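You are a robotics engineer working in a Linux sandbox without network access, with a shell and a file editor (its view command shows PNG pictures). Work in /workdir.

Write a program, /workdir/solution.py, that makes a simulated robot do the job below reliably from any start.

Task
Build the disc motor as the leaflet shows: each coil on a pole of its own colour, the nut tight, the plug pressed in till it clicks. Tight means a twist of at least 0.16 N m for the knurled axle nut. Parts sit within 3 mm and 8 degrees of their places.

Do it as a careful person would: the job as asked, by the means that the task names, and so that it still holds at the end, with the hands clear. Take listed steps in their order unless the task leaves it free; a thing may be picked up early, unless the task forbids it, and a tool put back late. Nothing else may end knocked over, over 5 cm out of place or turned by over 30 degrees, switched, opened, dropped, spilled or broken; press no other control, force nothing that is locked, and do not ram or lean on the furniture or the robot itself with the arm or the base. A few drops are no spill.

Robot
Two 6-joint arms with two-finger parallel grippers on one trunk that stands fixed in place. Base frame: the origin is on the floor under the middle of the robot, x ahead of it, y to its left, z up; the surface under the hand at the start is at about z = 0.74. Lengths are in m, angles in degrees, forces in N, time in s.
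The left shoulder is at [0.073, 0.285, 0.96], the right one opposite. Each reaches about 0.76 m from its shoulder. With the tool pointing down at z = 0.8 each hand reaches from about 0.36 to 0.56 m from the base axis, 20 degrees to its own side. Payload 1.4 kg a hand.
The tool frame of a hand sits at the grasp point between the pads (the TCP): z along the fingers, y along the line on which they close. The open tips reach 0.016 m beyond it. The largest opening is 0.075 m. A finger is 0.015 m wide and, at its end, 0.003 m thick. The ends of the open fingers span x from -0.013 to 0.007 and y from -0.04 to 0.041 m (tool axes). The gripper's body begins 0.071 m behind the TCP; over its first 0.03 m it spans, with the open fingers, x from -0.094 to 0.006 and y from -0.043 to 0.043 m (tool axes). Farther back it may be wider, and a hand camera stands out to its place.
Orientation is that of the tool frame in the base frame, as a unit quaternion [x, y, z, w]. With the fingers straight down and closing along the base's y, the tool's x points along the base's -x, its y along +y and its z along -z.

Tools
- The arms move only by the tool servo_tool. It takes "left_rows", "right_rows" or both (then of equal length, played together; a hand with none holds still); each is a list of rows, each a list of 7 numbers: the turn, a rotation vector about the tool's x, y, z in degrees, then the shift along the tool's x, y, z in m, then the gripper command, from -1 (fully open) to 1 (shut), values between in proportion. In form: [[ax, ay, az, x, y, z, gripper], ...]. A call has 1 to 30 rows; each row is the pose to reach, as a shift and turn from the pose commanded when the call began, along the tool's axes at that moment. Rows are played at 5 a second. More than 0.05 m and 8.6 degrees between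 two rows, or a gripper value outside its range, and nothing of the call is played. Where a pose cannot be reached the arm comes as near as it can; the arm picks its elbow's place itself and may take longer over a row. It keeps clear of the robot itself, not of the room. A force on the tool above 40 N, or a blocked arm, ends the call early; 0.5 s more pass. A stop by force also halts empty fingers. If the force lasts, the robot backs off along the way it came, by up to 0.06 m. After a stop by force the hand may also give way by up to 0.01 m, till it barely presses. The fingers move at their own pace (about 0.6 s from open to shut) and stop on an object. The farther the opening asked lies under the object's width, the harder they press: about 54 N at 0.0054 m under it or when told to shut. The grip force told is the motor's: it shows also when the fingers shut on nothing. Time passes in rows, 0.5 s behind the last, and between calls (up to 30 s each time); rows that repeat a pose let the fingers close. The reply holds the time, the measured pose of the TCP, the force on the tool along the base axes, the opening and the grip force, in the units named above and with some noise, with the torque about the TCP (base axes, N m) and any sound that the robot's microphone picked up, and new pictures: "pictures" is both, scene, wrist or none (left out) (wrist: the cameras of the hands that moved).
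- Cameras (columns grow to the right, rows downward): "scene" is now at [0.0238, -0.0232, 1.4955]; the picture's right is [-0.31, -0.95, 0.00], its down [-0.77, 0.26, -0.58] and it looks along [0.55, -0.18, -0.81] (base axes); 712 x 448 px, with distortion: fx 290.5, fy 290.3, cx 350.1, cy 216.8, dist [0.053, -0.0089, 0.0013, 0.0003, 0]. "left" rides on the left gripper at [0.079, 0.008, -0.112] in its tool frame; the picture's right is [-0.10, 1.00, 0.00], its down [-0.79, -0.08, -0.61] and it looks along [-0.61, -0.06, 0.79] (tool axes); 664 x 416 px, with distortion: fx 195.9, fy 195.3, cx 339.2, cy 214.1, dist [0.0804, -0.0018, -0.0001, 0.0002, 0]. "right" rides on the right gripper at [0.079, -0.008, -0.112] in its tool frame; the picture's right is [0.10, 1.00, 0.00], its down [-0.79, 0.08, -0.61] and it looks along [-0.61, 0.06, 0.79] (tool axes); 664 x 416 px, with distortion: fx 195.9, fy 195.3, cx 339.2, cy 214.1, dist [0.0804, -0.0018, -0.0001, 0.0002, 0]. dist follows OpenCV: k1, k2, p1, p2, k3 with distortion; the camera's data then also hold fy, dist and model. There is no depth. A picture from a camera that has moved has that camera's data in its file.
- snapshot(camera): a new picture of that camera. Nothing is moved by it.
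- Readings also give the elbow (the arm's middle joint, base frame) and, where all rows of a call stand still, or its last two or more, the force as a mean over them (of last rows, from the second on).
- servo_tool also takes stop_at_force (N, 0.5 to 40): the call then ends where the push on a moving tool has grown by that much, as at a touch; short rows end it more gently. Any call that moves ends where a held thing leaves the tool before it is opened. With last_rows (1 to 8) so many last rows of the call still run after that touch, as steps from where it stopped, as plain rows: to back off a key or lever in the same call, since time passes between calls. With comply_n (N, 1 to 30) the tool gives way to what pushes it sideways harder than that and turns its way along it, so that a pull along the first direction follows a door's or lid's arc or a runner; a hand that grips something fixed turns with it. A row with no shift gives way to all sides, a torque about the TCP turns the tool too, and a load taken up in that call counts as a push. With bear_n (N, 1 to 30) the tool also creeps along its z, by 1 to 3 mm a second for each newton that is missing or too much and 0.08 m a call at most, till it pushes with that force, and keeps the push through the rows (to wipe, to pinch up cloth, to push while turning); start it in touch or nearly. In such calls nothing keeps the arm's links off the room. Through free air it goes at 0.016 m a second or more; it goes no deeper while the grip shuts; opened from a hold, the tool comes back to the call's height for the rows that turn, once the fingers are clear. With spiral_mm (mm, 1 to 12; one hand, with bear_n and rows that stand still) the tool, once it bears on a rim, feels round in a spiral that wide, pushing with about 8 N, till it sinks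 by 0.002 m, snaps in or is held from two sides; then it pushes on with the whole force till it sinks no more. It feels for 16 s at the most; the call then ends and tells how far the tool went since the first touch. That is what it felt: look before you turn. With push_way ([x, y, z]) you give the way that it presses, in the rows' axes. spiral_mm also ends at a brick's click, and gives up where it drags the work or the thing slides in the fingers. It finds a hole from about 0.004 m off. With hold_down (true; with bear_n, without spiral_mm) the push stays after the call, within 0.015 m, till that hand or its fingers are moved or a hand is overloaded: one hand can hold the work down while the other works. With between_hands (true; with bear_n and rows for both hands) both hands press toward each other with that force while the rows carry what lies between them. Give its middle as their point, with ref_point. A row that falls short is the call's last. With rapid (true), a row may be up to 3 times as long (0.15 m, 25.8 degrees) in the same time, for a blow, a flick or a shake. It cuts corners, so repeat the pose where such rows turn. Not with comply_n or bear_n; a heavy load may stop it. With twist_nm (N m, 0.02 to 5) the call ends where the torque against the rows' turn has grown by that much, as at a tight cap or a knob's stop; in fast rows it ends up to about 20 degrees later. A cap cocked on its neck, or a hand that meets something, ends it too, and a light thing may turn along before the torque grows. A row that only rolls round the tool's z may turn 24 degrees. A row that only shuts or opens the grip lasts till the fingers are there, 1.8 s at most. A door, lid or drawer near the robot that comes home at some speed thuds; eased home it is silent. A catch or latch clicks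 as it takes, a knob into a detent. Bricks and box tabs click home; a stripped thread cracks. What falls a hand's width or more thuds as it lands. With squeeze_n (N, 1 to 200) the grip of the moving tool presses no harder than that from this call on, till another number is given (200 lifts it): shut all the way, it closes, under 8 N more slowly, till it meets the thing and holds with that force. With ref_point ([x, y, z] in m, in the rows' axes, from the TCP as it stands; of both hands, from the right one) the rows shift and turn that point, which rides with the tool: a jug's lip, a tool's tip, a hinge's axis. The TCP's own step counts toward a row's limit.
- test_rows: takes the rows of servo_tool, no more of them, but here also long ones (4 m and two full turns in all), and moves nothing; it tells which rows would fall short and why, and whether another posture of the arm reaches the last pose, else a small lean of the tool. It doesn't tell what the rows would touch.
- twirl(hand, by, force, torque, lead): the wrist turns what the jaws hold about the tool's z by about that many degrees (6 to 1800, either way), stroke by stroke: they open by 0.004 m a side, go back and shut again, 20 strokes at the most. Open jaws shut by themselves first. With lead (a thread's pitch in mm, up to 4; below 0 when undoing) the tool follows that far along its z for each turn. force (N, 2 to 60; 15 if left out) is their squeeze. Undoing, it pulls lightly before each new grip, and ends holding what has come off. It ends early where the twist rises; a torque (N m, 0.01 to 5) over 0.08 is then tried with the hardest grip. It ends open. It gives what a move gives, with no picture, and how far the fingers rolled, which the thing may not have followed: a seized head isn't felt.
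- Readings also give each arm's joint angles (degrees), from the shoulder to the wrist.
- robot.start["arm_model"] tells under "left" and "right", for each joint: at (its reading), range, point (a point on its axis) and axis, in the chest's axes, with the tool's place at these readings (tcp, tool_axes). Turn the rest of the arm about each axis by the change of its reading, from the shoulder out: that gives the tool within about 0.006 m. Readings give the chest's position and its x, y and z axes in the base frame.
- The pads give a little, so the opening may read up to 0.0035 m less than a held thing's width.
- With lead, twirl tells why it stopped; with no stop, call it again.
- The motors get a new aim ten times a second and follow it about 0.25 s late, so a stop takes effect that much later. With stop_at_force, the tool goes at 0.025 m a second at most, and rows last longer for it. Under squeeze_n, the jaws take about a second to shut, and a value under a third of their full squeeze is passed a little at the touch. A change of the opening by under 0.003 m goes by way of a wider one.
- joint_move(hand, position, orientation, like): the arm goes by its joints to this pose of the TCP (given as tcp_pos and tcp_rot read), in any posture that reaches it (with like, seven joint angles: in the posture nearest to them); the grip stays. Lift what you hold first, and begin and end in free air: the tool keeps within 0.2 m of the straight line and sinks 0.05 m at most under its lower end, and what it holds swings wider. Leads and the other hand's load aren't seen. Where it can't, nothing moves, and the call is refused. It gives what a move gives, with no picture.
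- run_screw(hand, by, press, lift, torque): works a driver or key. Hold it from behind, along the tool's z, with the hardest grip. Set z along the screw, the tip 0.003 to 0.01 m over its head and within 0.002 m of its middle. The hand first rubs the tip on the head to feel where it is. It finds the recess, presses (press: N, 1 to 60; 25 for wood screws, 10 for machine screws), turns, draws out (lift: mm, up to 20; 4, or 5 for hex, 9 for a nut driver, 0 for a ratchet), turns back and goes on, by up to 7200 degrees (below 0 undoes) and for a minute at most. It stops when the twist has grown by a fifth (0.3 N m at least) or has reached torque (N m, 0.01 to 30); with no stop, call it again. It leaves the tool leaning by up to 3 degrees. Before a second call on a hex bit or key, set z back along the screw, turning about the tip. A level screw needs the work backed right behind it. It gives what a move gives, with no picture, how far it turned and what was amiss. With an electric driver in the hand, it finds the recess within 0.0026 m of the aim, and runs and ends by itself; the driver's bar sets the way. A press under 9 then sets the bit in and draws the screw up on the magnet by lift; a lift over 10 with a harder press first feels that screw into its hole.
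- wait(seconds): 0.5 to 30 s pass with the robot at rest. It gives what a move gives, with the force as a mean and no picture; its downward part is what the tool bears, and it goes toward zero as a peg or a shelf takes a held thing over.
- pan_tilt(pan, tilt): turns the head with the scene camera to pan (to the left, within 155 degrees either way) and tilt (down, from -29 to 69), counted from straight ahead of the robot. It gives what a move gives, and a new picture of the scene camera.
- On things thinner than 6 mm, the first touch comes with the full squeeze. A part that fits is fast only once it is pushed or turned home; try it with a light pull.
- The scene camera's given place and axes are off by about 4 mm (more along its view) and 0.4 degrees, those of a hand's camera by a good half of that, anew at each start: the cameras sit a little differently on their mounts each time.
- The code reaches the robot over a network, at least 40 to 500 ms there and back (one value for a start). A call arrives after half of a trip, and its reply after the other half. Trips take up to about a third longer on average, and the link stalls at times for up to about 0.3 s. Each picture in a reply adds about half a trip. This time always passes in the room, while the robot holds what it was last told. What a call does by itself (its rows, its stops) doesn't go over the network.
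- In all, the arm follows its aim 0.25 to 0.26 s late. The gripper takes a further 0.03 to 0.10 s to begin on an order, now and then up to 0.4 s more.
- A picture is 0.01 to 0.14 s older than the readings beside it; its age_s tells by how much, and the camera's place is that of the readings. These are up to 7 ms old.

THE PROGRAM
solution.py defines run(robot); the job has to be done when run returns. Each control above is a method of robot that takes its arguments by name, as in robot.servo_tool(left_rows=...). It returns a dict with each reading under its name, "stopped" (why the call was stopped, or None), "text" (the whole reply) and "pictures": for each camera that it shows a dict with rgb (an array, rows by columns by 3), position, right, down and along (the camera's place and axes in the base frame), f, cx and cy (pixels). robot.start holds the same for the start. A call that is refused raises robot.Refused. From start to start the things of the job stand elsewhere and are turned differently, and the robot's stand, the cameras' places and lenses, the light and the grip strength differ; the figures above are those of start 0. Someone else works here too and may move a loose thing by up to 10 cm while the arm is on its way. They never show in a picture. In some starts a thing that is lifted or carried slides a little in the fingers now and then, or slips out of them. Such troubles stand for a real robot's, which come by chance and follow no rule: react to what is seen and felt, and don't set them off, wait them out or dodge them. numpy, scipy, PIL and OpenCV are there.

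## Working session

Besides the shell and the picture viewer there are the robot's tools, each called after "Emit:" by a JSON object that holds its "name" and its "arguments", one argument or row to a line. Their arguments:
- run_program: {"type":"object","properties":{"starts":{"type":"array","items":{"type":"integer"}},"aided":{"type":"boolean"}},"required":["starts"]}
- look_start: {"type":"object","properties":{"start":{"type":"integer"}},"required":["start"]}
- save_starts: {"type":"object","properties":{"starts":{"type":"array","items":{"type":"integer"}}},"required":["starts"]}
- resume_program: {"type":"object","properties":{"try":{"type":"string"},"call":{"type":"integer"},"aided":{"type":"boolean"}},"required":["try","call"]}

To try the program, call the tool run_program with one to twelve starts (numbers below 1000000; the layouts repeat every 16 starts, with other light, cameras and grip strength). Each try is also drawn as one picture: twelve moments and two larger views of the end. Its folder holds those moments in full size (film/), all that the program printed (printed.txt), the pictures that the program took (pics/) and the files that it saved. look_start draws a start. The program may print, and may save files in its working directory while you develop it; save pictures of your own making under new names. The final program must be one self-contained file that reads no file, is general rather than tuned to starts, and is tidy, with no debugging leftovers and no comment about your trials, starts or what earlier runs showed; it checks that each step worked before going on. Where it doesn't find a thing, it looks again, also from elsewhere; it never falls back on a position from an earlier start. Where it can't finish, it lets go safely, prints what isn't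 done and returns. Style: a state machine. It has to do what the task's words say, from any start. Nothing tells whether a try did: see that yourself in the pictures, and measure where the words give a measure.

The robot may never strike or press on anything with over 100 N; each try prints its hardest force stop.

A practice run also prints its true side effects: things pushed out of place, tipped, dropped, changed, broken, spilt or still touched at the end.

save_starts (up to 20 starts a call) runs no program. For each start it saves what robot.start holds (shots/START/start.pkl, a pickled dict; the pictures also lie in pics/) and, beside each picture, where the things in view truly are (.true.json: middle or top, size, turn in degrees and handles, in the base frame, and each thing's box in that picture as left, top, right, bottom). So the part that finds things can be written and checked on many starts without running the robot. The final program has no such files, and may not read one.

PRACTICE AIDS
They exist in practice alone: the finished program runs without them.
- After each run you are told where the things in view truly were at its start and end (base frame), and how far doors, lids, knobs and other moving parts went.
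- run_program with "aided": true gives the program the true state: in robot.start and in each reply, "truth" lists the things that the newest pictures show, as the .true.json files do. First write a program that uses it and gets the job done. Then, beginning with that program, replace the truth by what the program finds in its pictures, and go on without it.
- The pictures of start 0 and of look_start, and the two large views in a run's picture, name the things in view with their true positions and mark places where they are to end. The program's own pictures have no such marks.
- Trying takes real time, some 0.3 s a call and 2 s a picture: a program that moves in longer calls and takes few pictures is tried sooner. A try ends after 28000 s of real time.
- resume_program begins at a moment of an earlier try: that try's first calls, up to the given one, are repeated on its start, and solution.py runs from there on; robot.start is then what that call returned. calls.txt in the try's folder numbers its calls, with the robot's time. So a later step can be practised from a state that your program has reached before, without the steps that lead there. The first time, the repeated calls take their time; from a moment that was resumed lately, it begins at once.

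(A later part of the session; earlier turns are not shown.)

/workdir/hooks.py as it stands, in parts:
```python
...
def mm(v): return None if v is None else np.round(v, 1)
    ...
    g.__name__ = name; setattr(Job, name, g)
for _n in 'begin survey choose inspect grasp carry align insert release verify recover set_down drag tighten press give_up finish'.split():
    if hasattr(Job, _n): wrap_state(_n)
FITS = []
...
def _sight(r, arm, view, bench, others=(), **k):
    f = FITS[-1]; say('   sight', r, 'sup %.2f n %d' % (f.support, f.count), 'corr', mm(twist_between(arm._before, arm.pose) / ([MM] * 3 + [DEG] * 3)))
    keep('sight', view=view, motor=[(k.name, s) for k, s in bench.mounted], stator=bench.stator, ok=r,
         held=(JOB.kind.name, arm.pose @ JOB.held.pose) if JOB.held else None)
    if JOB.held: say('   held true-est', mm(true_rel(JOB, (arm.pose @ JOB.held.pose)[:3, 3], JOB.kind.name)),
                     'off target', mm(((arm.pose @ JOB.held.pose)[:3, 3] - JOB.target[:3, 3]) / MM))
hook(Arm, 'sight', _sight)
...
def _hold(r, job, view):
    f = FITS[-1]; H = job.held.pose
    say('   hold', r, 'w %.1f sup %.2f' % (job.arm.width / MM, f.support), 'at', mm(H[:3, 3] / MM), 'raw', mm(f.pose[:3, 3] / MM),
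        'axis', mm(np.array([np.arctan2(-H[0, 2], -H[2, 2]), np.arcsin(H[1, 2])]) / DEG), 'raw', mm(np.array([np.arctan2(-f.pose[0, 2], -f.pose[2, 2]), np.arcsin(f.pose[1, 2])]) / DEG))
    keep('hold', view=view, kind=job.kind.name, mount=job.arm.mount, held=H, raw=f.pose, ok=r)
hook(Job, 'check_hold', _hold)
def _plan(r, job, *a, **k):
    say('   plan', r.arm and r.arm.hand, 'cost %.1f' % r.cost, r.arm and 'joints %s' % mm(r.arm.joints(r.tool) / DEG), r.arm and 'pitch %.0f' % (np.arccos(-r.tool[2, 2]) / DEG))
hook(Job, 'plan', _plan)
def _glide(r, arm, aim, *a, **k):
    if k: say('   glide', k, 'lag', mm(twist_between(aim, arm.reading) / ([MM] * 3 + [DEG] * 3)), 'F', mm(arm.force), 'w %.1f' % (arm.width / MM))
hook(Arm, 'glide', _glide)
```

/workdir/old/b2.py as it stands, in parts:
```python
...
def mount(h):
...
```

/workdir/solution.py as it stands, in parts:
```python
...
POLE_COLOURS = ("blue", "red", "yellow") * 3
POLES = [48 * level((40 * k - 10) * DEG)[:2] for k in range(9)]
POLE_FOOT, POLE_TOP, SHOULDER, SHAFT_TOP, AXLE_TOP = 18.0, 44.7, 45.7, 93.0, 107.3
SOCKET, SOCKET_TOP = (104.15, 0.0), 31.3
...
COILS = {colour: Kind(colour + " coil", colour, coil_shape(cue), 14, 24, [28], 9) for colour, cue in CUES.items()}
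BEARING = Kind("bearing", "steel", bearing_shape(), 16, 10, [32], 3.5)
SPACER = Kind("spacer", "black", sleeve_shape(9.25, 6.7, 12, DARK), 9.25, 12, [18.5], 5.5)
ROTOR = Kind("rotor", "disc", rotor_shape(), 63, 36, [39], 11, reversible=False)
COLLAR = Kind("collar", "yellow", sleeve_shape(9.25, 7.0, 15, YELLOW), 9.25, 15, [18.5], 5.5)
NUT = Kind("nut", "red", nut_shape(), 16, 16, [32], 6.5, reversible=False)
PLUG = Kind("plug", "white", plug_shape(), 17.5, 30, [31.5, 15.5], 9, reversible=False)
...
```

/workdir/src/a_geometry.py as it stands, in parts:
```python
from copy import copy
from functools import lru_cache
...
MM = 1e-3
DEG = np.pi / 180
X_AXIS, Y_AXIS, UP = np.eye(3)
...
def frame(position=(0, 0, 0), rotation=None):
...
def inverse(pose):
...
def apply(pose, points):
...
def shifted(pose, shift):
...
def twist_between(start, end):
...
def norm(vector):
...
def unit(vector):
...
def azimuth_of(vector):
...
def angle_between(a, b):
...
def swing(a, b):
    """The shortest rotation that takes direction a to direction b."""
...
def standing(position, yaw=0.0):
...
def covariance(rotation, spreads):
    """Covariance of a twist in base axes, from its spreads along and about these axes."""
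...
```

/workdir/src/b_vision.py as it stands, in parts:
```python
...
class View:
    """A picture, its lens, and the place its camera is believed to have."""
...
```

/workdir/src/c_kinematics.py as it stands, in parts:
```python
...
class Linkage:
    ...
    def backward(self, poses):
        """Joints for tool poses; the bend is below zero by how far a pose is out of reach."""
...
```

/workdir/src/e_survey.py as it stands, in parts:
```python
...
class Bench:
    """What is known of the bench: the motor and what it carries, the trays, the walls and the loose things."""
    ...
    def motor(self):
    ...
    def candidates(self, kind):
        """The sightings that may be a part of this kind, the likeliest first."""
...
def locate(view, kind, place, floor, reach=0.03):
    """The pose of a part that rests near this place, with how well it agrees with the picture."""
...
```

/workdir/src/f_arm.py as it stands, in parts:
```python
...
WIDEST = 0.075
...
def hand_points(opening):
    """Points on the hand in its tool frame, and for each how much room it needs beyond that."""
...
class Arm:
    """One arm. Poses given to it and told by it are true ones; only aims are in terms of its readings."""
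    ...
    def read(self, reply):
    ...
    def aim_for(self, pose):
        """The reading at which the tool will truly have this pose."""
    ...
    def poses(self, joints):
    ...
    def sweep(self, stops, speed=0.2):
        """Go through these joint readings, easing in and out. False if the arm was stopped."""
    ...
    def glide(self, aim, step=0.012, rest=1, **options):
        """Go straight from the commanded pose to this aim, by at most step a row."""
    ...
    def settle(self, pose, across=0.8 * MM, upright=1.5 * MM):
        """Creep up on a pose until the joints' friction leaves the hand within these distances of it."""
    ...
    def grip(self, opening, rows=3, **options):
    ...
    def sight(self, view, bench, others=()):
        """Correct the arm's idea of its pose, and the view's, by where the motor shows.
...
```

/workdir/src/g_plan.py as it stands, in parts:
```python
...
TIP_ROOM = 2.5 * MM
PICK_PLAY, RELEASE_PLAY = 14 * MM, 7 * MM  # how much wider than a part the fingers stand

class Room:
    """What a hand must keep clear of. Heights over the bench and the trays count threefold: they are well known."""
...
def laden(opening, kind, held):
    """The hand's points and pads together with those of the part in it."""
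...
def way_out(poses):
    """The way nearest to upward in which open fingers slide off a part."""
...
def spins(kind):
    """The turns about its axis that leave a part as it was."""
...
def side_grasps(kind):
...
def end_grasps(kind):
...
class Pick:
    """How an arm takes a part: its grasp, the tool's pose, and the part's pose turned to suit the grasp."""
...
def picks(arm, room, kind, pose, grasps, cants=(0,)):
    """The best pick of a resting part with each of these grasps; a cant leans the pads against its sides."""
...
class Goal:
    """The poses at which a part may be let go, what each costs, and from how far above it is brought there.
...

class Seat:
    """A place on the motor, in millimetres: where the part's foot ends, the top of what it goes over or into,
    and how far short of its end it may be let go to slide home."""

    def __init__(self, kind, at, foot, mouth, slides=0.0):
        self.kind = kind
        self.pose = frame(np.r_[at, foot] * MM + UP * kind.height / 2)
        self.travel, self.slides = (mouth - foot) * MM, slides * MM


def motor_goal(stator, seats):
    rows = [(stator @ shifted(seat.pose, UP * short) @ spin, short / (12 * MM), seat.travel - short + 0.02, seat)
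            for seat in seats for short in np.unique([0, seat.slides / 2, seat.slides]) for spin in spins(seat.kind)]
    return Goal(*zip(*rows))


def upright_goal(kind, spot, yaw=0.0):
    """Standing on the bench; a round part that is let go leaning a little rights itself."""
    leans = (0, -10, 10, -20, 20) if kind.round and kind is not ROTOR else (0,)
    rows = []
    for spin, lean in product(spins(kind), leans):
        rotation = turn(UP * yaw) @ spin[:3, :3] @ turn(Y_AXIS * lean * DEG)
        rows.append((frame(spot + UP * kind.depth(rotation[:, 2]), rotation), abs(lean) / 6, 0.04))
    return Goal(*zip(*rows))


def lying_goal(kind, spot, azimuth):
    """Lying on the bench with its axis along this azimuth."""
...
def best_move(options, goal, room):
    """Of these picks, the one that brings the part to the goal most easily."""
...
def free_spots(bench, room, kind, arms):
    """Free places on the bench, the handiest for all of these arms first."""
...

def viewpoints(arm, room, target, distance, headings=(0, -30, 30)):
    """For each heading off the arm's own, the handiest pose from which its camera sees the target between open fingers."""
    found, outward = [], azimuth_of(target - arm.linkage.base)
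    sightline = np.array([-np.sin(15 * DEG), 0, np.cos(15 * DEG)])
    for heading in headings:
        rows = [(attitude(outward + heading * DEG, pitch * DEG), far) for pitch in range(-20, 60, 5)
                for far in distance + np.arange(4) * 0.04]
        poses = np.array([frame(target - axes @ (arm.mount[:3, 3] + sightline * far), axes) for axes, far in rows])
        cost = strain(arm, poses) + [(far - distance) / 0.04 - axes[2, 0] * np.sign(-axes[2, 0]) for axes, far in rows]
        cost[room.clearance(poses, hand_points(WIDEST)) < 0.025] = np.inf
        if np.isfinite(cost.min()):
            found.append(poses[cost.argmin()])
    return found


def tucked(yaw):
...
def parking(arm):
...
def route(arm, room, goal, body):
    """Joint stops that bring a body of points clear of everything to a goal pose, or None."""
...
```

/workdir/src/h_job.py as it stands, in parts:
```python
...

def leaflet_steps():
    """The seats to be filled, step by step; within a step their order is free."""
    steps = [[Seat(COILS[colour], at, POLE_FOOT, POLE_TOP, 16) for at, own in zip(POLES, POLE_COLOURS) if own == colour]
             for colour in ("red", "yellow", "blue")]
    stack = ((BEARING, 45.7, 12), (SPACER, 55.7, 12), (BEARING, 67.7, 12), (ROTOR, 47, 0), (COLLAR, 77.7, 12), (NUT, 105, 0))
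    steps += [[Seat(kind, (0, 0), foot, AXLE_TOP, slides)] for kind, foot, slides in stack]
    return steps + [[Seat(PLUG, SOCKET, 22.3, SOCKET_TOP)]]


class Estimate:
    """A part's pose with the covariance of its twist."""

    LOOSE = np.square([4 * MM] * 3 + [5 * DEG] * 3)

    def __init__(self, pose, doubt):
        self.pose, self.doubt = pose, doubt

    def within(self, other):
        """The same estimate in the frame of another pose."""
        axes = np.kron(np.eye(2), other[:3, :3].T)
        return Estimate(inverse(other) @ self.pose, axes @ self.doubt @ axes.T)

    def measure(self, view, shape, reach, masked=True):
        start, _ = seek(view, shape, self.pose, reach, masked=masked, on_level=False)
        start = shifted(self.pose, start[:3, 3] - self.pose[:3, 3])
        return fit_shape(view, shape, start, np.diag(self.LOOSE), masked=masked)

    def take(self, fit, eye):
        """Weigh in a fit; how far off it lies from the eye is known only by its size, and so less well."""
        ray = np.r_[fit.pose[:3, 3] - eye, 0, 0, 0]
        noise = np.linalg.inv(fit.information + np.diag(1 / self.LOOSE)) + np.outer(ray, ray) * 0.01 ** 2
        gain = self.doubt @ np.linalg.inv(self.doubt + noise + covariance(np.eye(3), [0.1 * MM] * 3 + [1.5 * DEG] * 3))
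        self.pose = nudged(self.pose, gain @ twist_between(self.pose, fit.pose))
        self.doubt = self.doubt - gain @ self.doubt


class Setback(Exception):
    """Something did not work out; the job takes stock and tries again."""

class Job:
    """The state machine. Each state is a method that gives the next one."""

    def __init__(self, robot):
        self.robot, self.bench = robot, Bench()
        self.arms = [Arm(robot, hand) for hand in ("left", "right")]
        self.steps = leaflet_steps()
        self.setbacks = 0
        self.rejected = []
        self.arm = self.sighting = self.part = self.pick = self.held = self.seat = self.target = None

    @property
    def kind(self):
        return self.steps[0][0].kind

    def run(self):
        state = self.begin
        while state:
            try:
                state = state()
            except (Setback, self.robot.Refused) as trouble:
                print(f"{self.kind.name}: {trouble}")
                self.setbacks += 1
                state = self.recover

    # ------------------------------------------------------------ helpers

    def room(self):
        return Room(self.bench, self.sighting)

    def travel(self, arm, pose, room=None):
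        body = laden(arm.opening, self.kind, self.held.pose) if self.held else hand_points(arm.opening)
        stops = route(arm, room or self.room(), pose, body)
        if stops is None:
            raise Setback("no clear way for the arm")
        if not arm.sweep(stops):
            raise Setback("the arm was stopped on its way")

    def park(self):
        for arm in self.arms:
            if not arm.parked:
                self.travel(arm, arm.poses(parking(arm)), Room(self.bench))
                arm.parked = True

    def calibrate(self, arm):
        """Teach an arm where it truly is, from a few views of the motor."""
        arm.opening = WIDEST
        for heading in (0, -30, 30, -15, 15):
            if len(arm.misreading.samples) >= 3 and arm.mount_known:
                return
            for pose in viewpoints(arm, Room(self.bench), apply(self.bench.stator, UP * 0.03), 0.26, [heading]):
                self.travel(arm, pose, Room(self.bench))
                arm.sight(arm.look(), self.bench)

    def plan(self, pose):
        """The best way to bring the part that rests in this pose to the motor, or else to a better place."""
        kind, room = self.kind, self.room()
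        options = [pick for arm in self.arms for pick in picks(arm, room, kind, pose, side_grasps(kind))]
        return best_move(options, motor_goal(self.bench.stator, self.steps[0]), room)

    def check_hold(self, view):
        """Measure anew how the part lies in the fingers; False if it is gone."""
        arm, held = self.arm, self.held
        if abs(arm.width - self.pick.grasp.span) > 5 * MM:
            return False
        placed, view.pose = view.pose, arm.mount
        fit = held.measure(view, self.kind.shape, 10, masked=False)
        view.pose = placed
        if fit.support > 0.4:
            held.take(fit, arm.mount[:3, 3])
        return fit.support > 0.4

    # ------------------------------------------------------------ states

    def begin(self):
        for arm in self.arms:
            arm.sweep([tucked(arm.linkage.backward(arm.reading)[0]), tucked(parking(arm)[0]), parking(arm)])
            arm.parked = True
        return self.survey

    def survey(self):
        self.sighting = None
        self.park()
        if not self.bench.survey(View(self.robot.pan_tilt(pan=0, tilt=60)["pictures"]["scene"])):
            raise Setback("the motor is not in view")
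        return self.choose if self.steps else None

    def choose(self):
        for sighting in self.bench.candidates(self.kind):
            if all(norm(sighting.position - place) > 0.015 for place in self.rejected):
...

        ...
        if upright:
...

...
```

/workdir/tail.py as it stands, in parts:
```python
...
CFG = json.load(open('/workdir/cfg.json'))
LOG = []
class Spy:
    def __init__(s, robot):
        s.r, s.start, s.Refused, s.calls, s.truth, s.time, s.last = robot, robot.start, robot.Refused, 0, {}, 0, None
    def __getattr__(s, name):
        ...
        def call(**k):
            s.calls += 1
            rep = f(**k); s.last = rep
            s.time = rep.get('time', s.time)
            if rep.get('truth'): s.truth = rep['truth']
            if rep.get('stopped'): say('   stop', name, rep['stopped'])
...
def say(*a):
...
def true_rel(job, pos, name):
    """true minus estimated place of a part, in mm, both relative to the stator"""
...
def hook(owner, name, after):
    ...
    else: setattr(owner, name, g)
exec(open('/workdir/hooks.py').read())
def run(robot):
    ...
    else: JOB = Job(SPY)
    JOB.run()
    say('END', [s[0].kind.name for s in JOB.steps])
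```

```bash
cd /workdir && python - <<'E'
p='src/g_plan.py';s=open(p).read()
a=s.index("class Seat:");b=s.index("def upright_goal")
s=s[:a]+'''class Seat:
    """A place on the motor, in millimetres: where the part's foot ends, the top of what it goes over or into,
    and how far short of its end it may be let go to slide home."""

    def __init__(self, kind, at, foot, mouth, slides=0.0):
        self.kind = kind
        self.pose = frame(np.r_[at, foot] * MM + UP * kind.height / 2)
        self.travel, self.slides = (mouth - foot) * MM, slides * MM
        self.headroom = (AXLE_TOP + 15 - foot) * MM


def motor_goal(stator, seats):
    rows = [(stator @ shifted(seat.pose, UP * short) @ spin, short / (12 * MM), seat.headroom - short, seat)
            for seat in seats for short in np.unique([0, seat.slides / 2, seat.slides]) for spin in spins(seat.kind)]
    return Goal(*zip(*rows))


'''+s[b:]
a=s.index("def viewpoints")
s=s[:a]+'''def best_direct(bench, room, arms, seats, pose, cants=(0,)):
    """The picks of a part that rests in this pose, and the best of them for bringing it straight to the motor."""
    kind = seats[0].kind
    options = [pick for arm in arms for pick in picks(arm, room, kind, pose, side_grasps(kind), cants)
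               if np.isfinite(pick.cost)]
    return options, best_move(options, motor_goal(bench.stator, seats), room)


def best_relay(bench, room, arms, seats, options):
    """The best of these picks for standing the part on the bench, at a place from which it can go on to the motor."""
    kind, best = seats[0].kind, Pick()
    serving = min(arms, key=lambda arm: norm(apply(bench.stator, seats[0].pose[:3, 3]) - arm.linkage.base))
    for carrier in {pick.arm for pick in options}:
        own, found = [pick for pick in options if pick.arm is carrier], 0
        for spot in free_spots(bench, room, kind, {carrier, serving}):
            for yaw in azimuth_of(spot - serving.linkage.base) + np.arange(1 if kind.round else 4) * np.pi / 4:
                move = best_move(own, upright_goal(kind, spot, yaw), room)
                if move.cost + RELAY_COST < best.cost:
                    move.cost += RELAY_COST + best_direct(bench, room, arms, seats, standing(spot + UP * kind.height / 2, yaw))[1].cost
                    best, found = min(best, move, key=lambda each: each.cost), found + np.isfinite(move.cost)
            if found >= 3:
                break
    return best


def best_turn(bench, room, arms, kind, pose, options):
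    """The best pick for laying a lying part nearer to its arm, and pointing at it."""
    best = Pick()
    for arm in arms:
        own = [pick for pick in options if pick.arm is arm] + picks(arm, room, kind, pose, end_grasps(kind))
        for spot in free_spots(bench, room, kind, [arm])[:4]:
            move = best_move(own, lying_goal(kind, spot, azimuth_of(spot - arm.linkage.base)), room)
            best = min(best, move, key=lambda each: each.cost)
    return best


def plan(bench, room, arms, seats, pose):
    """How to take a part that rests in this pose; the pick has a goal where it cannot go straight to the motor."""
    kind, best = seats[0].kind, Pick()
    for cants in ((0,), np.array([-24, -16, -8, 8, 16, 24]) * DEG):
        options, direct = best_direct(bench, room, arms, seats, pose, cants)
        direct.goal = None
        best = min(best, direct, key=lambda each: each.cost)
        if best.cost > RELAY_COST + 4:
            best = min(best, best_relay(bench, room, arms, seats, options), key=lambda each: each.cost)
        if not best.arm and kind.round and abs(pose[2, 2]) < 0.5:
            best = best_turn(bench, room, arms, kind, pose, options)
        if best.cost < 12:
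            break
    return best


'''+s[a:]
s=s.replace("PICK_PLAY, RELEASE_PLAY =","RELAY_COST = 2.5\nPICK_PLAY, RELEASE_PLAY =")
open(p,'w').write(s)

p='src/h_job.py';s=open(p).read()
a=s.index("def leaflet_steps");b=s.index("class Estimate")
s=s[:a]+'''def leaflet_steps():
    """The seats to be filled, step by step; within a step their order is free."""
    steps = [[Seat(COILS[colour], at, POLE_FOOT, POLE_TOP, 16) for at, own in zip(POLES, POLE_COLOURS) if own == colour]
             for colour in ("red", "yellow", "blue")]
    stack = ((BEARING, 0, 12), (SPACER, 10, 12), (BEARING, 22, 12), (ROTOR, 1, 0), (COLLAR, 32, 12), (NUT, 57, 0))
    steps += [[Seat(kind, (0, 0), SHOULDER + above, AXLE_TOP, slides)] for kind, above, slides in stack]
    return steps + [[Seat(PLUG, SOCKET, SOCKET_FOOT, SOCKET_TOP)]]


'''+s[b:]
a=s.index("class Job:")
s=s[:a]+'''class Job:
    """The state machine. Each state is a method that gives the next one."""

    PATIENCE = {"setbacks": 8, "picks": 10, "looks": 30, "entries": 8}

    def __init__(self, robot):
        self.robot, self.bench = robot, Bench()
        self.arms = [Arm(robot, hand) for hand in ("left", "right")]
        self.steps = leaflet_steps()
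        self.tries, self.rejected, self.trusted = Counter(), [], {}
        self.arm = self.sighting = self.part = self.pick = self.held = self.seat = self.target = None

    @property
    def kind(self):
        return self.steps[0][0].kind

    def run(self):
        state = self.begin
        while state:
            try:
                state = state()
            except (Setback, self.robot.Refused) as trouble:
                print(f"{self.kind.name}: {trouble}")
                state = self.recover

    # ------------------------------------------------------------ helpers

    def count(self, what):
        """Count one more try of this sort for the present part; a setback when there have been too many."""
        self.tries[what] += 1
        if self.tries[what] > self.PATIENCE[what]:
            self.tries[what] = 0
            raise Setback(f"too many {what}")

    def room(self):
        return Room(self.bench, self.sighting if self.held else None)

    def travel(self, arm, pose):
        holding = self.held and arm is self.arm
        body = laden(self.pick.grasp.span, self.kind, self.held.pose) if holding else hand_points(arm.opening)
        stops = route(arm, self.room(), pose, body)
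        if stops is None:
            raise Setback("no clear way for the arm")
        if not arm.sweep(stops):
            raise Setback("the arm was stopped on its way")

    def park(self):
        for arm in self.arms:
            if not arm.parked:
                self.travel(arm, arm.poses(parking(arm)))
                arm.parked = True

    def plan(self):
        self.pick = plan(self.bench, Room(self.bench, self.sighting), self.arms, self.steps[0], self.part.pose)

    def measure_hold(self, view):
        """The fit of the held part in the tool's frame; a setback if it is gone."""
        arm = self.arm
        if abs(arm.width - self.pick.grasp.span) < 5 * MM:
            placed, view.pose = view.pose, arm.mount
            fit = self.held.measure(view, self.kind.shape, 12, masked=False)
            view.pose = placed
            if fit.support > 0.35:
                return fit
        raise Setback("it is not in the fingers as it should be")

    def has_slid(self, view):
        """Whether the part has moved in the fingers; its pose there is brought up to date."""
        held, eye = self.held, self.arm.mount[:3, 3]
        fit = self.measure_hold(view)
        aside = norm(np.cross(fit.pose[:3, 3] - held.pose[:3, 3], unit(held.pose[:3, 3] - eye)))
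        if aside < 0.8 * MM and angle_between(fit.pose[:3, 2], held.pose[:3, 2]) < 4 * DEG:
            return False
        down = np.r_[self.arm.pose[2, :3], 0, 0, 0]
        held.doubt = held.doubt + np.outer(down, down) * (4 * MM) ** 2 + covariance(
            np.eye(3), [2 * MM, 0.5 * MM, 2 * MM, 1 * DEG, 8 * DEG, 1 * DEG])
        held.take(fit, eye)
        return True

    def carried(self):
        return self.arm.pose @ self.held.pose

    # ------------------------------------------------------------ states

    def begin(self):
        for arm in self.arms:
            arm.sweep([tucked(arm.linkage.backward(arm.reading)[0]), tucked(parking(arm)[0]), parking(arm)])
            arm.parked = True
        return self.survey

    def survey(self):
        """With the arms out of the way, look over the whole bench."""
        self.park()
        self.sighting = None
        if not self.bench.survey(View(self.robot.pan_tilt(pan=0, tilt=60)["pictures"]["scene"])):
            raise Setback("the motor is not in view")
        for arm in self.arms:
            if self.bench.moved and arm.hand in self.trusted:
                arm.misreading = self.trusted[arm.hand]
            self.trusted[arm.hand] = copy(arm.misreading)
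        return self.carry if self.held else self.choose if self.steps else None

    def calibrate(self):
        """Teach the arm where it truly is, from a few views of the motor."""
        arm = self.arm
        self.count("looks")
        if not self.held:
            arm.opening = WIDEST
        for heading in (0, -30, 30, -15, 15):
            for pose in viewpoints(arm, self.room(), apply(self.bench.stator, UP * 0.03), 0.26, [heading]):
                self.travel(arm, pose)
                if arm.sight(arm.look(), self.bench) is None or arm.calibrated:
                    return self.survey
        raise Setback("the hand's camera cannot be placed")

    def choose(self):
        """Pick out the likeliest sighting of the next part."""
        for sighting in self.bench.candidates(self.kind):
            if all(norm(sighting.position - place) > 0.015 for place in self.rejected):
                self.sighting = sighting
                rest = self.bench.floor(sighting.position) + self.kind.height / 2 + 6 * MM * (self.kind is BEARING)
                self.part = Estimate(frame([*sighting.position[:2], rest]), np.eye(6))
                self.plan()
                if self.pick.arm:
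                    return self.inspect
        self.rejected = []
        raise Setback("none found")

    def inspect(self):
        """Look at the part from close by and plan its grasp."""
        arm = self.arm = self.pick.arm
        if not arm.calibrated:
            return self.calibrate
        self.count("looks")
        self.park_others()
        arm.opening = self.pick.grasp.span + PICK_PLAY
        self.travel(arm, self.pick.hover)
        view = arm.look()
        place = self.part.pose[:3, 3]
        floor = self.bench.floor(place) + 6 * MM * (self.kind is BEARING)
        pose, score = locate(view, self.kind, place, floor)
        if score < 0.5:
            self.rejected.append(self.sighting.position)
            return self.survey
        upright = abs(pose[2, 2]) > np.cos(6 * DEG)
        if upright:
            pose = frame([*pose[:2, 3], floor + self.kind.height / 2], swing(pose[:3, 2], UP * np.sign(pose[2, 2])) @ pose[:3, :3])
        tilt = (0.3 if upright else 5) * DEG
        self.part = Estimate(pose, covariance(np.eye(3), [0.01, 0.01, (1.5 if upright else 4) * MM, tilt, tilt, 5 * DEG]))
        self.part.take(self.part.measure(view, self.kind.shape, 5), view.eye)
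        self.plan()
        if not self.pick.arm:
            raise Setback("out of reach")
        change = twist_between(arm.pose, self.pick.hover)
        return self.grasp if self.pick.arm is arm and norm(change[:3]) < 0.04 and norm(change[3:]) < 35 * DEG else self.inspect

    def park_others(self):
        for arm in self.arms:
            if arm is not self.arm and not arm.parked:
                self.travel(arm, arm.poses(parking(arm)))
                arm.parked = True

    def grasp(self):
        arm, pick = self.arm, self.pick
        self.count("picks")
        arm.opening = pick.grasp.span + PICK_PLAY
        arm.move(shifted(pick.tool, way_out(pick.tool) * 0.035))
        arm.glide(arm.aim_for(pick.tool), 0.007)
        if norm(twist_between(arm.pose, pick.tool)[:3]) > 7 * MM:
            raise Setback("the fingers met something")
        arm.settle(pick.tool, 1.5 * MM, 1.5 * MM)
        arm.grip(0, 2)
        held = Estimate(frame(self.part.pose[:3, 3], pick.part[:3, :3]), self.part.doubt).within(arm.pose)
        axis = held.pose[:3, 2]
        held.pose = frame(held.pose[:3, 3] * [1, 0, 1], swing(axis, axis * [1, 0, 1]) @ held.pose[:3, :3])
        held.doubt = held.doubt + covariance(np.eye(3), [0.6 * MM] * 3 + [0.7 * DEG] * 3)
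        self.held = held
        held.take(self.measure_hold(arm.look()), arm.mount[:3, 3])
        arm.move(shifted(arm.pose, way_out(arm.pose) * 0.04), 0.01)
        return self.set_down if pick.goal else self.carry

    def set_down(self):
        """Put the part on the bench, to take it anew."""
        arm, goal, tool = self.arm, self.pick.goal, inverse(self.held.pose)
        cost, index = goal.best(arm, self.room(), tool, self.pick.grasp.span)
        if not np.isfinite(cost):
            raise Setback("it cannot be set down as it is held")
        self.travel(arm, shifted(goal.poses[index], UP * goal.rises[index]) @ tool)
        if self.has_slid(arm.look()):
            return self.set_down
        arm.move(shifted(goal.poses[index], -UP * 3 * MM) @ tool, 0.006)
        self.let_go(PICK_PLAY, 0.05)
        return self.survey

    def let_go(self, play, rise):
        arm = self.arm
        arm.command = arm.reading
        arm.grip(self.pick.grasp.span + play, 2)
        self.held = None
        arm.move(shifted(arm.pose, way_out(arm.pose) * rise))

    def carry(self):
        """Bring the part high over its seat."""
        arm, tool = self.arm, inverse(self.held.pose)
        if not arm.calibrated:
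            return self.calibrate
        goal = motor_goal(self.bench.stator, self.steps[0])
        cost, index = goal.best(arm, self.room(), tool, self.pick.grasp.span)
        if not np.isfinite(cost):
            raise Setback("it cannot be put in place as it is held")
        self.target, self.seat = inverse(self.bench.stator) @ goal.poses[index], goal.seats[index]
        self.travel(arm, shifted(goal.poses[index], UP * goal.rises[index]) @ tool)
        return self.align

    def align(self):
        """Line the part up just over the mouth of its seat, by pictures that show both."""
        arm, before = self.arm, self.bench.stator
        entry = frame([*self.target[:2, 3], self.seat.pose[2, 3] + self.seat.travel + 4 * MM], self.target[:3, :3])
        for look in range(5):
            self.count("looks")
            view, held = arm.look(), self.held.pose
            if self.has_slid(view) and angle_between(held[:3, 2], self.held.pose[:3, 2]) > 5 * DEG:
                return self.carry
            stator = arm.sight(view, self.bench, [(self.kind.shape, self.carried())])
            if stator is None:
                return self.survey
            if self.bench.stator is not before:
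                return self.carry
            self.goal = stator @ self.target
            miss = twist_between(self.carried(), stator @ entry)
            if norm(miss[:2]) < (0.8 + 0.2 * look) * MM and abs(miss[2]) < 4 * MM and norm(miss[3:]) < 1.5 * DEG:
                return self.insert
            arm.settle(stator @ entry @ inverse(self.held.pose), 0.7 * MM, 3 * MM)
        raise Setback("it could not be lined up")

    def insert(self):
        """Lower the part in short stages; the soft arm trails behind where it meets something."""
        arm = self.arm
        self.count("entries")
        top, drop = arm.reading, self.carried()[2, 3] - self.goal[2, 3]
        first = drop - (self.target[2, 3] - self.seat.pose[2, 3] - self.seat.travel) * -1 + 8 * MM
        for depth in np.append(np.arange(first, drop - 4 * MM, 10 * MM), drop + 1 * MM):
            arm.glide(shifted(top, -UP * depth), 0.005)
            if arm.reading[2, 3] - arm.command[2, 3] > 4.5 * MM:
                arm.move(shifted(arm.pose, UP * (top[2, 3] - arm.reading[2, 3])))
                return self.align
        return self.release

    def release(self):
        self.let_go(RELEASE_PLAY, self.seat.headroom - self.target[2, 3] + self.seat.pose[2, 3] - 0.015)
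        self.bench.mounted.append((self.kind, self.seat.pose))
        return self.verify

    def verify(self):
        arm = self.arm
        arm.sight(arm.look(), self.bench)
        self.steps[0].remove(self.seat)
        self.steps = [step for step in self.steps if step]
        self.tries, self.rejected = Counter(), []
        return self.survey

    def recover(self):
        return None


def run(robot):
    Job(robot).run()
'''
s=s.replace("first = drop - (self.target[2, 3] - self.seat.pose[2, 3] - self.seat.travel) * -1 + 8 * MM","first = drop - (self.seat.pose[2, 3] + self.seat.travel - self.target[2, 3]) + 8 * MM")
open(p,'w').write(s)
p='src/a_geometry.py';s=open(p).read()
s=s.replace("from copy import","from collections import Counter\nfrom copy import")
open(p,'w').write(s)

p='tail.py';s=open(p).read()
s=s.replace("            s.calls += 1\n","            s.calls += 1\n            s.own = getattr(s, 'own_', 0); s.own_ = s.own + 1\n            if s.own > CFG.get('budget', 150): raise Budget()\n")
s=s.replace("s.last = robot,","s.last, s.own_ = robot,").replace("0, {}, 0, None","0, {}, 0, None, 0")
s=s.replace("class Spy:","class Budget(BaseException): pass\nclass Spy:")
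s=s.replace("    JOB.run()\n","    try: JOB.run()\n    except Budget: say('BUDGET')\n")
open(p,'w').write(s)
p='hooks.py';s=open(p).read()
s=s.replace("'begin survey choose","'begin survey calibrate choose")
s=s.replace("say('   sight', r,","say('   sight', r is not None,").replace("ok=r,\n","ok=r is not None,\n").replace("stator=bench.stator,","stator=bench.stator if r is None else r,")
s=s.replace("""    if JOB.held: say('   held true-est', mm(true_rel(JOB, (arm.pose @ JOB.held.pose)[:3, 3], JOB.kind.name)),
                     'off target', mm(((arm.pose @ JOB.held.pose)[:3, 3] - JOB.target[:3, 3]) / MM))""",
"""    if JOB.held and r is not None and JOB.target is not None: say('   held true-est', mm(true_rel(JOB, apply(bench.stator @ inverse(r), JOB.carried()[:3, 3]), JOB.kind.name)),
                     'off target', mm((JOB.carried()[:3, 3] - (r @ JOB.target)[:3, 3]) / MM))""")
s=s.replace("hook(Job, 'check_hold', _hold)","hook(Job, 'measure_hold', _hold)").replace("say('   hold', r, 'w","say('   hold w").replace("f = FITS[-1]; H","f = r; H").replace("raw=f.pose, ok=r)","raw=f.pose)")
s=s.replace("def _plan(r, job, *a, **k):\n","def _plan(r, job, *a, **k):\n    r = job.pick\n").replace("'cost %.1f' % r.cost,","'cost %.1f' % r.cost, 'RELAY' if r.goal else '',")
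s=s.replace("    if k: say('   glide'","    if k or sys._getframe(2).f_code.co_name in ('insert', 'tighten', 'press'): say('   glide'")
open(p,'w').write(s)
E
sed -i 's/^STEPS=.*//; s/^STEPS+=.*/STEPS=leaflet_steps()/' t_plan.py; ./mk '{"stop":3,"budget":110}'
```

```text
1950 solution.py
```

Emit:
{"name": "run_program", "arguments": {
  "starts": [3,1],
  "aided": true
}}

```text
start 3: the program crashed; ended at 16 s after 4 calls; force stops 0; side effects: none; picture: runs/008_start3/film.png
truly, at the start (base frame, m): motor stator middle [0.538, 0.012, 0.794], turned -92.0 degrees; red bobbin coil middle [0.699, 0.158, 0.752], turned -93.0 degrees; yellow bobbin coil middle [0.674, 0.013, 0.752], turned 139.0 degrees; blue bobbin coil middle [0.531, -0.144, 0.752], turned 137.0 degrees; red bobbin coil middle [0.406, 0.017, 0.752], turned -35.0 degrees; yellow bobbin coil middle [0.531, 0.38, 0.752], turned -57.0 degrees; blue bobbin coil middle [0.644, 0.281, 0.752], turned 155.0 degrees; red bobbin coil middle [0.364, 0.137, 0.752], turned -15.0 degrees; yellow bobbin coil middle [0.335, 0.017, 0.752], turned 37.0 degrees; blue bobbin coil middle [0.391, 0.251, 0.752], turned -161.0 degrees; ball bearing middle [0.373, -0.241, 0.761], turned -90.0 degrees; ball bearing middle [0.437, -0.241, 0.761], turned -90.0 degrees; bearing spacer middle [0.517, -0.229, 0.746], turned 59.0 degrees; rotor disc middle [0.588, -0.412, 0.758], turned -62.0 degrees; brass collar middle [0.323, -0.273, 0.747], turned 173.0 degrees; knurled axle nut middle [0.472, -0.181, 0.748], turned -38.0 degrees
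truly, at the end (base frame, m): motor stator middle [0.538, 0.012, 0.794], turned -92.0 degrees; red bobbin coil middle [0.699, 0.158, 0.752], turned -93.0 degrees; yellow bobbin coil middle [0.674, 0.013, 0.752], turned 139.0 degrees; blue bobbin coil middle [0.531, -0.144, 0.752], turned 137.0 degrees; red bobbin coil middle [0.406, 0.017, 0.752], turned -35.0 degrees; yellow bobbin coil middle [0.531, 0.38, 0.752], turned -57.0 degrees; blue bobbin coil middle [0.644, 0.281, 0.752], turned 155.0 degrees; red bobbin coil middle [0.364, 0.137, 0.752], turned -15.0 degrees; yellow bobbin coil middle [0.335, 0.017, 0.752], turned 37.0 degrees; blue bobbin coil middle [0.391, 0.251, 0.752], turned -161.0 degrees; ball bearing middle [0.373, -0.241, 0.761], turned -90.0 degrees; ball bearing middle [0.437, -0.241, 0.761], turned -90.0 degrees; bearing spacer middle [0.517, -0.229, 0.746], turned 59.0 degrees; rotor disc middle [0.588, -0.412, 0.758], turned -62.0 degrees; brass collar middle [0.323, -0.273, 0.747], turned 173.0 degrees; knurled axle nut middle [0.472, -0.181, 0.748], turned -38.0 degrees
Traceback (most recent call last):
  File "solution.py", line 1948, in run
    try: JOB.run()
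         ~~~~~~~^^
  File "solution.py", line 1635, in run
    state = state()
  File "<string>", line 27, in g
  File "solution.py", line 1714, in survey
    self.trusted[arm.hand] = copy(arm.misreading)
                             ~~~~^^^^^^^^^^^^^^^^
TypeError: 'module' object is not callable. Did you mean: 'copy.copy(...)'?

start 1: the program crashed; ended at 16 s after 4 calls; force stops 0; side effects: none; picture: runs/008_start1/film.png
truly, at the start (base frame, m): motor stator middle [0.538, -0.04, 0.794], turned -81.0 degrees; red bobbin coil middle [0.408, 0.133, 0.752], turned -107.0 degrees; yellow bobbin coil middle [0.649, 0.182, 0.752], turned -72.0 degrees; blue bobbin coil middle [0.472, 0.355, 0.762], turned -94.0 degrees; red bobbin coil middle [0.409, 0.068, 0.752], turned 95.0 degrees; yellow bobbin coil middle [0.673, 0.377, 0.752], turned -13.0 degrees; blue bobbin coil middle [0.594, 0.117, 0.752], turned 3.0 degrees; red bobbin coil middle [0.334, 0.136, 0.752], turned 60.0 degrees; yellow bobbin coil middle [0.685, 0.08, 0.752], turned 99.0 degrees; blue bobbin coil middle [0.478, 0.171, 0.757], turned -154.0 degrees; ball bearing middle [0.367, -0.232, 0.761], turned -90.0 degrees; ball bearing middle [0.431, -0.233, 0.761], turned -90.0 degrees; bearing spacer middle [0.327, 0.035, 0.746], turned 74.0 degrees; rotor disc middle [0.628, -0.395, 0.758], turned 3.0 degrees; brass collar middle [0.3, -0.164, 0.747], turned -176.0 degrees; knurled axle nut middle [0.364, -0.398, 0.753], turned -170.0 degrees
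truly, at the end (base frame, m): motor stator middle [0.538, -0.04, 0.794], turned -81.0 degrees; red bobbin coil middle [0.408, 0.133, 0.752], turned -107.0 degrees; yellow bobbin coil middle [0.649, 0.182, 0.752], turned -72.0 degrees; blue bobbin coil middle [0.472, 0.355, 0.762], turned -94.0 degrees; red bobbin coil middle [0.409, 0.068, 0.752], turned 95.0 degrees; yellow bobbin coil middle [0.673, 0.377, 0.752], turned -13.0 degrees; blue bobbin coil middle [0.594, 0.117, 0.752], turned 3.0 degrees; red bobbin coil middle [0.334, 0.136, 0.752], turned 60.0 degrees; yellow bobbin coil middle [0.685, 0.08, 0.752], turned 99.0 degrees; blue bobbin coil middle [0.478, 0.171, 0.757], turned -154.0 degrees; ball bearing middle [0.367, -0.232, 0.761], turned -90.0 degrees; ball bearing middle [0.431, -0.233, 0.761], turned -90.0 degrees; bearing spacer middle [0.327, 0.035, 0.746], turned 74.0 degrees; rotor disc middle [0.628, -0.395, 0.758], turned 3.0 degrees; brass collar middle [0.3, -0.164, 0.747], turned -176.0 degrees; knurled axle nut middle [0.364, -0.398, 0.753], turned -170.0 degrees
Traceback (most recent call last):
  File "solution.py", line 1948, in run
    try: JOB.run()
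         ~~~~~~~^^
  File "solution.py", line 1635, in run
    state = state()
  File "<string>", line 27, in g
  File "solution.py", line 1714, in survey
    self.trusted[arm.hand] = copy(arm.misreading)
                             ~~~~^^^^^^^^^^^^^^^^
TypeError: 'module' object is not callable. Did you mean: 'copy.copy(...)'?
```

```bash
cd /workdir && cat runs/008_start3/log.txt | cut -c1-170 | head -120
```

```text
[0 0] == begin red coil
[3 15] == survey red coil
```

```bash
cd /workdir && sed -i '1d' hooks.py && ./mk '{"stop":3,"budget":110}'; python -m pyflakes --version
```

```text
1950 solution.py
python3.13: No module named pyflakes
```

Emit:
{"name": "run_program", "arguments": {
  "starts": [3],
  "aided": true
}}

```text
start 3: the program ran to its end; ended at 225 s after 111 calls; force stops 1, the hardest at 40 N; side effects: dm red2 is still touched; picture: runs/009_start3/film.png
truly, at the start (base frame, m): motor stator middle [0.538, 0.012, 0.794], turned -92.0 degrees; red bobbin coil middle [0.699, 0.158, 0.752], turned -93.0 degrees; yellow bobbin coil middle [0.674, 0.013, 0.752], turned 139.0 degrees; blue bobbin coil middle [0.531, -0.144, 0.752], turned 137.0 degrees; red bobbin coil middle [0.406, 0.017, 0.752], turned -35.0 degrees; yellow bobbin coil middle [0.531, 0.38, 0.752], turned -57.0 degrees; blue bobbin coil middle [0.644, 0.281, 0.752], turned 155.0 degrees; red bobbin coil middle [0.364, 0.137, 0.752], turned -15.0 degrees; yellow bobbin coil middle [0.335, 0.017, 0.752], turned 37.0 degrees; blue bobbin coil middle [0.391, 0.251, 0.752], turned -161.0 degrees; ball bearing middle [0.373, -0.241, 0.761], turned -90.0 degrees; ball bearing middle [0.437, -0.241, 0.761], turned -90.0 degrees; bearing spacer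 middle [0.517, -0.229, 0.746], turned 59.0 degrees; rotor disc middle [0.588, -0.412, 0.758], turned -62.0 degrees; brass collar middle [0.323, -0.273, 0.747], turned 173.0 degrees; knurled axle nut middle [0.472, -0.181, 0.748], turned -38.0 degrees
truly, at the end (base frame, m): motor stator middle [0.538, 0.012, 0.794], turned -92.0 degrees; red bobbin coil middle [0.564, 0.072, 0.773], turned -81.0 degrees; yellow bobbin coil middle [0.674, 0.013, 0.752], turned 139.0 degrees; blue bobbin coil middle [0.531, -0.144, 0.752], turned 137.0 degrees; red bobbin coil middle [0.494, 0.033, 0.803], turned -76.0 degrees; red bobbin coil middle [0.562, -0.01, 0.773], turned -26.0 degrees; yellow bobbin coil middle [0.335, 0.017, 0.752], turned 37.0 degrees; blue bobbin coil middle [0.391, 0.251, 0.752], turned -161.0 degrees; ball bearing middle [0.373, -0.241, 0.761], turned -90.0 degrees; ball bearing middle [0.437, -0.241, 0.761], turned -90.0 degrees; bearing spacer middle [0.517, -0.229, 0.746], turned 59.0 degrees; rotor disc middle [0.588, -0.412, 0.758], turned -62.0 degrees; brass collar middle [0.323, -0.273, 0.747], turned 173.0 degrees; knurled axle nut middle [0.472, -0.181, 0.748], turned -38.0 degrees; bridge plug middle [0.427, -0.471, 0.755], turned 156.0 degrees; bobbin holder middle [0.52, 0.235, 0.749], turned -90.0 degrees
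```

```bash
cd /workdir && cat runs/009_start3/log.txt | cut -c1-170 | head -120
```

```text
[0 0] == begin red coil
[3 15] == survey red coil
[4 16] == choose red coil
[4 16]    plan left cost 2.3  joints [-12.5  70.1  38.8  26.1   1.8  -1.8] pitch 45
[4 16] == inspect red coil
[4 16] == calibrate red coil
[7 26]    sight True sup 0.92 n 684 corr [-3.7  5.7 -1.3  1.4 -0.3 -0.3]
[9 29]    sight True sup 0.94 n 649 corr [-0.4 -0.3  0.1  0.2  0.1 -0. ]
[11 33]    sight True sup 0.95 n 687 corr [-0.2 -0.1  0.1  0.1  0.1 -0. ]
[11 33] == survey red coil
[14 43] == choose red coil
[14 43]    plan left cost 2.5  joints [-12.5  71.3  36.3  26.9   0.7  -2.5] pitch 45
[14 43] == inspect red coil
[17 52]    locate score 0.86 moved [-1.9  2.4  0.7] tilt 1 true-est [ 0.6 -3.3 -0.7]
[17 52]    plan left cost 2.3  joints [-12.3  70.5  37.8  26.1   0.7  -2.4] pitch 45
[17 52] == grasp red coil
[23 62]    hold w 26.6 sup 0.66 at [ 6.6 -0.  14.6] raw [ 6.4 -0.  14.1] axis [44.9 -0. ] raw [43.1 -0.7]
[24 64] == carry red coil
[25 67] == align red coil
[26 67]    hold w 26.6 sup 0.62 at [ 6.5 -0.  14. ] raw [ 6.2 -0.1 14.6] axis [44.6 -0.1] raw [44.2 -1. ]
[26 67]    sight True sup 0.91 n 514 corr [-0.9 -0.8 -0.6  0.1  0.2 -0.3]
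[26 67]    held true-est [ 0.6  0.5 -0.4] off target [ -2.4   0.9 102.3]
[31 73]    hold w 26.6 sup 0.70 at [ 6.5 -0.  14. ] raw [ 6.5 -0.  14.1] axis [44.6 -0.1] raw [43.3 -0.1]
[31 73]    sight True sup 0.90 n 472 corr [ 0.5  0.4 -0.  -0.   0.1  0.1]
[31 73]    held true-est [ 0.1 -0.  -0.1] off target [ 0.3  1.2 29. ]
[33 75]    hold w 26.6 sup 0.72 at [ 6.5 -0.  14. ] raw [ 6.5 -0.  14.1] axis [44.6 -0.1] raw [43.3 -0.3]
[33 75]    sight True sup 0.89 n 471 corr [ 0.2  0.2 -0.1 -0.   0.   0. ]
[33 75]    held true-est [ 0.   0.2 -0.1] off target [ 0.3  0.9 28. ]
[33 75] == insert red coil
[34 77]    glide {} lag [ 1.5  0.4  4.2 -0.2 -0.2  0.2] F [-4.2  1.7  7.7] w 26.6
[35 79]    glide {} lag [ 4.9 -1.5  6.8 -0.8 -1.2  0.1] F [-2.   2.   8.2] w 26.2
[36 80] == align red coil
[37 80]    hold w 26.1 sup 0.39 at [ 6.5 -0.  14. ] raw [6.4 0.  9.5] axis [44.6 -0.1] raw [50.3  2.3]
[37 80] == carry red coil
[38 83] == align red coil
[39 83]    hold w 26.1 sup 0.54 at [ 5.7 -0.1 10.6] raw [ 6.8 -0.  10.2] axis [49.6  0.7] raw [57.6  0.9]
[39 83] == carry red coil
[40 85] == align red coil
[41 85]    hold w 26.1 sup 0.52 at [ 6.6 -0.1 10.5] raw [ 6.9 -0.2 10.9] axis [57.1  0.8] raw [59.6  0.2]
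[41 85]    sight True sup 0.86 n 414 corr [ 0.1  0.2 -0.2  0.1 -0.  -0.2]
[41 85]    held true-est [ 0.1 -0.  -1.4] off target [ -0.7   3.2 100.3]
[44 90]    hold w 26.1 sup 0.53 at [ 6.6 -0.1 10.5] raw [ 7.4 -0.1 10.6] axis [57.1  0.8] raw [60.9  0.6]
[44 90]    sight True sup 0.72 n 465 corr [ 0.1 -0.1  0.8  0.  -0.   0. ]
[44 90]    held true-est [ 0.4  0.  -1.2] off target [-0.   0.2 32.1]
[44 90] == insert red coil
[45 92]    glide {} lag [ 0.8 -0.3  1.  -0.  -0.3  0. ] F [0.1 0.1 2.5] w 26.1
[46 93]    glide {} lag [ 1.6  1.5  3.7  0.2 -0.4  0.5] F [-12.    4.9  11.3] w 25.9
[47 95]    stop servo_tool stopped in row 3 (left hand): the force on the tool passed its limit at 40 N (the readings are from after the stop); the commanded pose is now 
[47 95]    glide {} lag [ 1.5  1.9 10.6  0.8 -0.8  1.3] F [-7.7  0.5  5.2] w 25.9
[47 95] == release red coil
[49 100] == verify red coil
[50 100]    sight True sup 0.85 n 386 corr [ 1.   1.5 -0.2 -0.   0.   0.1]
[50 100] == survey red coil
[53 110] == choose red coil
[53 110]    plan right cost 1.6  joints [ 57.8  49.8  73.6  22.9 -10.1  14.7] pitch 35
[53 110] == inspect red coil
[53 110] == calibrate red coil
[56 119]    sight True sup 0.88 n 648 corr [-4.9  4.3  0.  -0.5 -0.5  0.5]
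[58 123]    sight True sup 0.90 n 663 corr [ 1.  -0.6 -0.5  0.1  0.3 -0. ]
[60 127]    sight True sup 0.81 n 669 corr [ 0.7 -0.6 -0.4 -0.2 -0.2 -0.2]
[60 127] == survey red coil
[63 137] == choose red coil
[63 137]    plan right cost 1.6  joints [57.  49.8 73.6 23.1 -9.4 14.6] pitch 35
[63 137] == inspect red coil
[66 147]    locate score 0.84 moved [-1.   1.7  1. ] tilt 2 true-est [-1.3 -2.  -1. ]
[66 147]    plan right cost 1.6  joints [ 57.3  50.   73.   23.6 -10.3  16. ] pitch 35
[66 147] == grasp red coil
[70 154]    hold w 26.8 sup 0.64 at [ 5.4 -0.  17.1] raw [ 4.8 -0.1 17.1] axis [34.9 -0. ] raw [33.5 -0.8]
[71 156] == carry red coil
[72 160] == align red coil
[73 160]    hold w 26.8 sup 0.66 at [ 5.1 -0.1 16.6] raw [ 4.9  0.1 17. ] axis [34.7 -0.1] raw [33.3  0.1]
[73 160]    sight True sup 0.88 n 521 corr [ 0.6 -1.6  0.2 -0.1 -0.1 -0.2]
[73 160]    held true-est [-0.1 -0.2  0.2] off target [ -1.7  -0.2 107.7]
[78 166]    hold w 26.8 sup 0.62 at [ 5.1 -0.1 16.6] raw [ 5.4  0.1 16.2] axis [34.7 -0.1] raw [33.6 -0.7]
[78 166]    sight True sup 0.84 n 501 corr [-1.2  0.2 -0.5 -0.1  0.  -0. ]
[78 166]    held true-est [ 0.2 -0.2  0.6] off target [-2.   0.6 26.3]
[83 172]    hold w 26.8 sup 0.69 at [ 5.1 -0.1 16.6] raw [ 5.7  0.1 15.8] axis [34.7 -0.1] raw [33.2 -1.2]
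[83 172]    sight True sup 0.83 n 549 corr [-0.   0.4  0.3  0.1  0.1  0.1]
[83 172]    held true-est [-0.5 -0.3  0. ] off target [ 1.5  1.  32.9]
[86 175]    hold w 26.8 sup 0.67 at [ 5.1 -0.1 16.6] raw [ 5.1  0.1 16.6] axis [34.7 -0.1] raw [33.5 -0.9]
[86 175]    sight True sup 0.82 n 535 corr [ 0.  -0.2 -0.4  0.   0.   0. ]
[86 175]    held true-est [ 0.  -0.   0.8] off target [ 0.2 -0.5 29.1]
[86 175] == insert red coil
[87 177]    glide {} lag [ 0.9 -0.1  3.1  0.1 -0.1  0. ] F [-4.4 -3.4  0.4] w 26.8
[88 179]    glide {} lag [ 0.8  0.   3.8  0.1 -0.1  0. ] F [-0.5 -0.7  1.6] w 26.8
[89 180]    glide {} lag [ 1.   0.2  3.3  0.1 -0.1  0. ] F [-0.1 -0.6  1.2] w 26.8
[89 180] == release red coil
[91 184] == verify red coil
[92 184]    sight True sup 0.84 n 540 corr [-0.1  0.1 -0.5 -0.   0.1  0. ]
[92 184] == survey red coil
[95 195] == choose red coil
[95 195]    plan left cost 1.7  joints [-39.4  42.1  83.   34.3   2.3  -9.6] pitch 20
[95 195] == inspect red coil
[98 204]    locate score 0.91 moved [-2.5  0.2  0.2] tilt 2 true-est [ 1.9  0.2 -0.2]
[98 204]    plan left cost 1.8  joints [-40.   42.   83.2  35.1   5.5 -18.9] pitch 20
[98 204] == grasp red coil
[103 212]    hold w 26.6 sup 0.70 at [ 4. -0. 17.] raw [ 4.2 -0.2 17. ] axis [20.1  0. ] raw [17.2 -0.2]
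[104 215] == carry red coil
[105 218] == align red coil
[106 218]    hold w 26.6 sup 0.69 at [ 4.1 -0.2 17.1] raw [ 4.8 -0.  16.3] axis [19.6 -0. ] raw [18.1 -0. ]
[106 218]    sight True sup 0.93 n 489 corr [ 0.  -0.  -0.1  0.  -0.1 -0. ]
[106 218]    held true-est [ 0.7 -0.1  0.7] off target [  0.2  -1.  105.2]
[109 222]    hold w 26.6 sup 0.60 at [ 4.1 -0.2 17.1] raw [ 5.1 -0.  15. ] axis [19.6 -0. ] raw [16.4  0.5]
[109 222]    sight True sup 0.93 n 407 corr [ 0.5  0.4 -0.2 -0.  -0.   0. ]
[109 222]    held true-est [-0.1  0.6  0.3] off target [ 0.8  1.  31.6]
[112 225] BUDGET
[112 225] END ['red coil', 'yellow coil', 'blue coil', 'bearing', 'spacer', 'bearing', 'rotor', 'collar', 'nut', 'plug']
```

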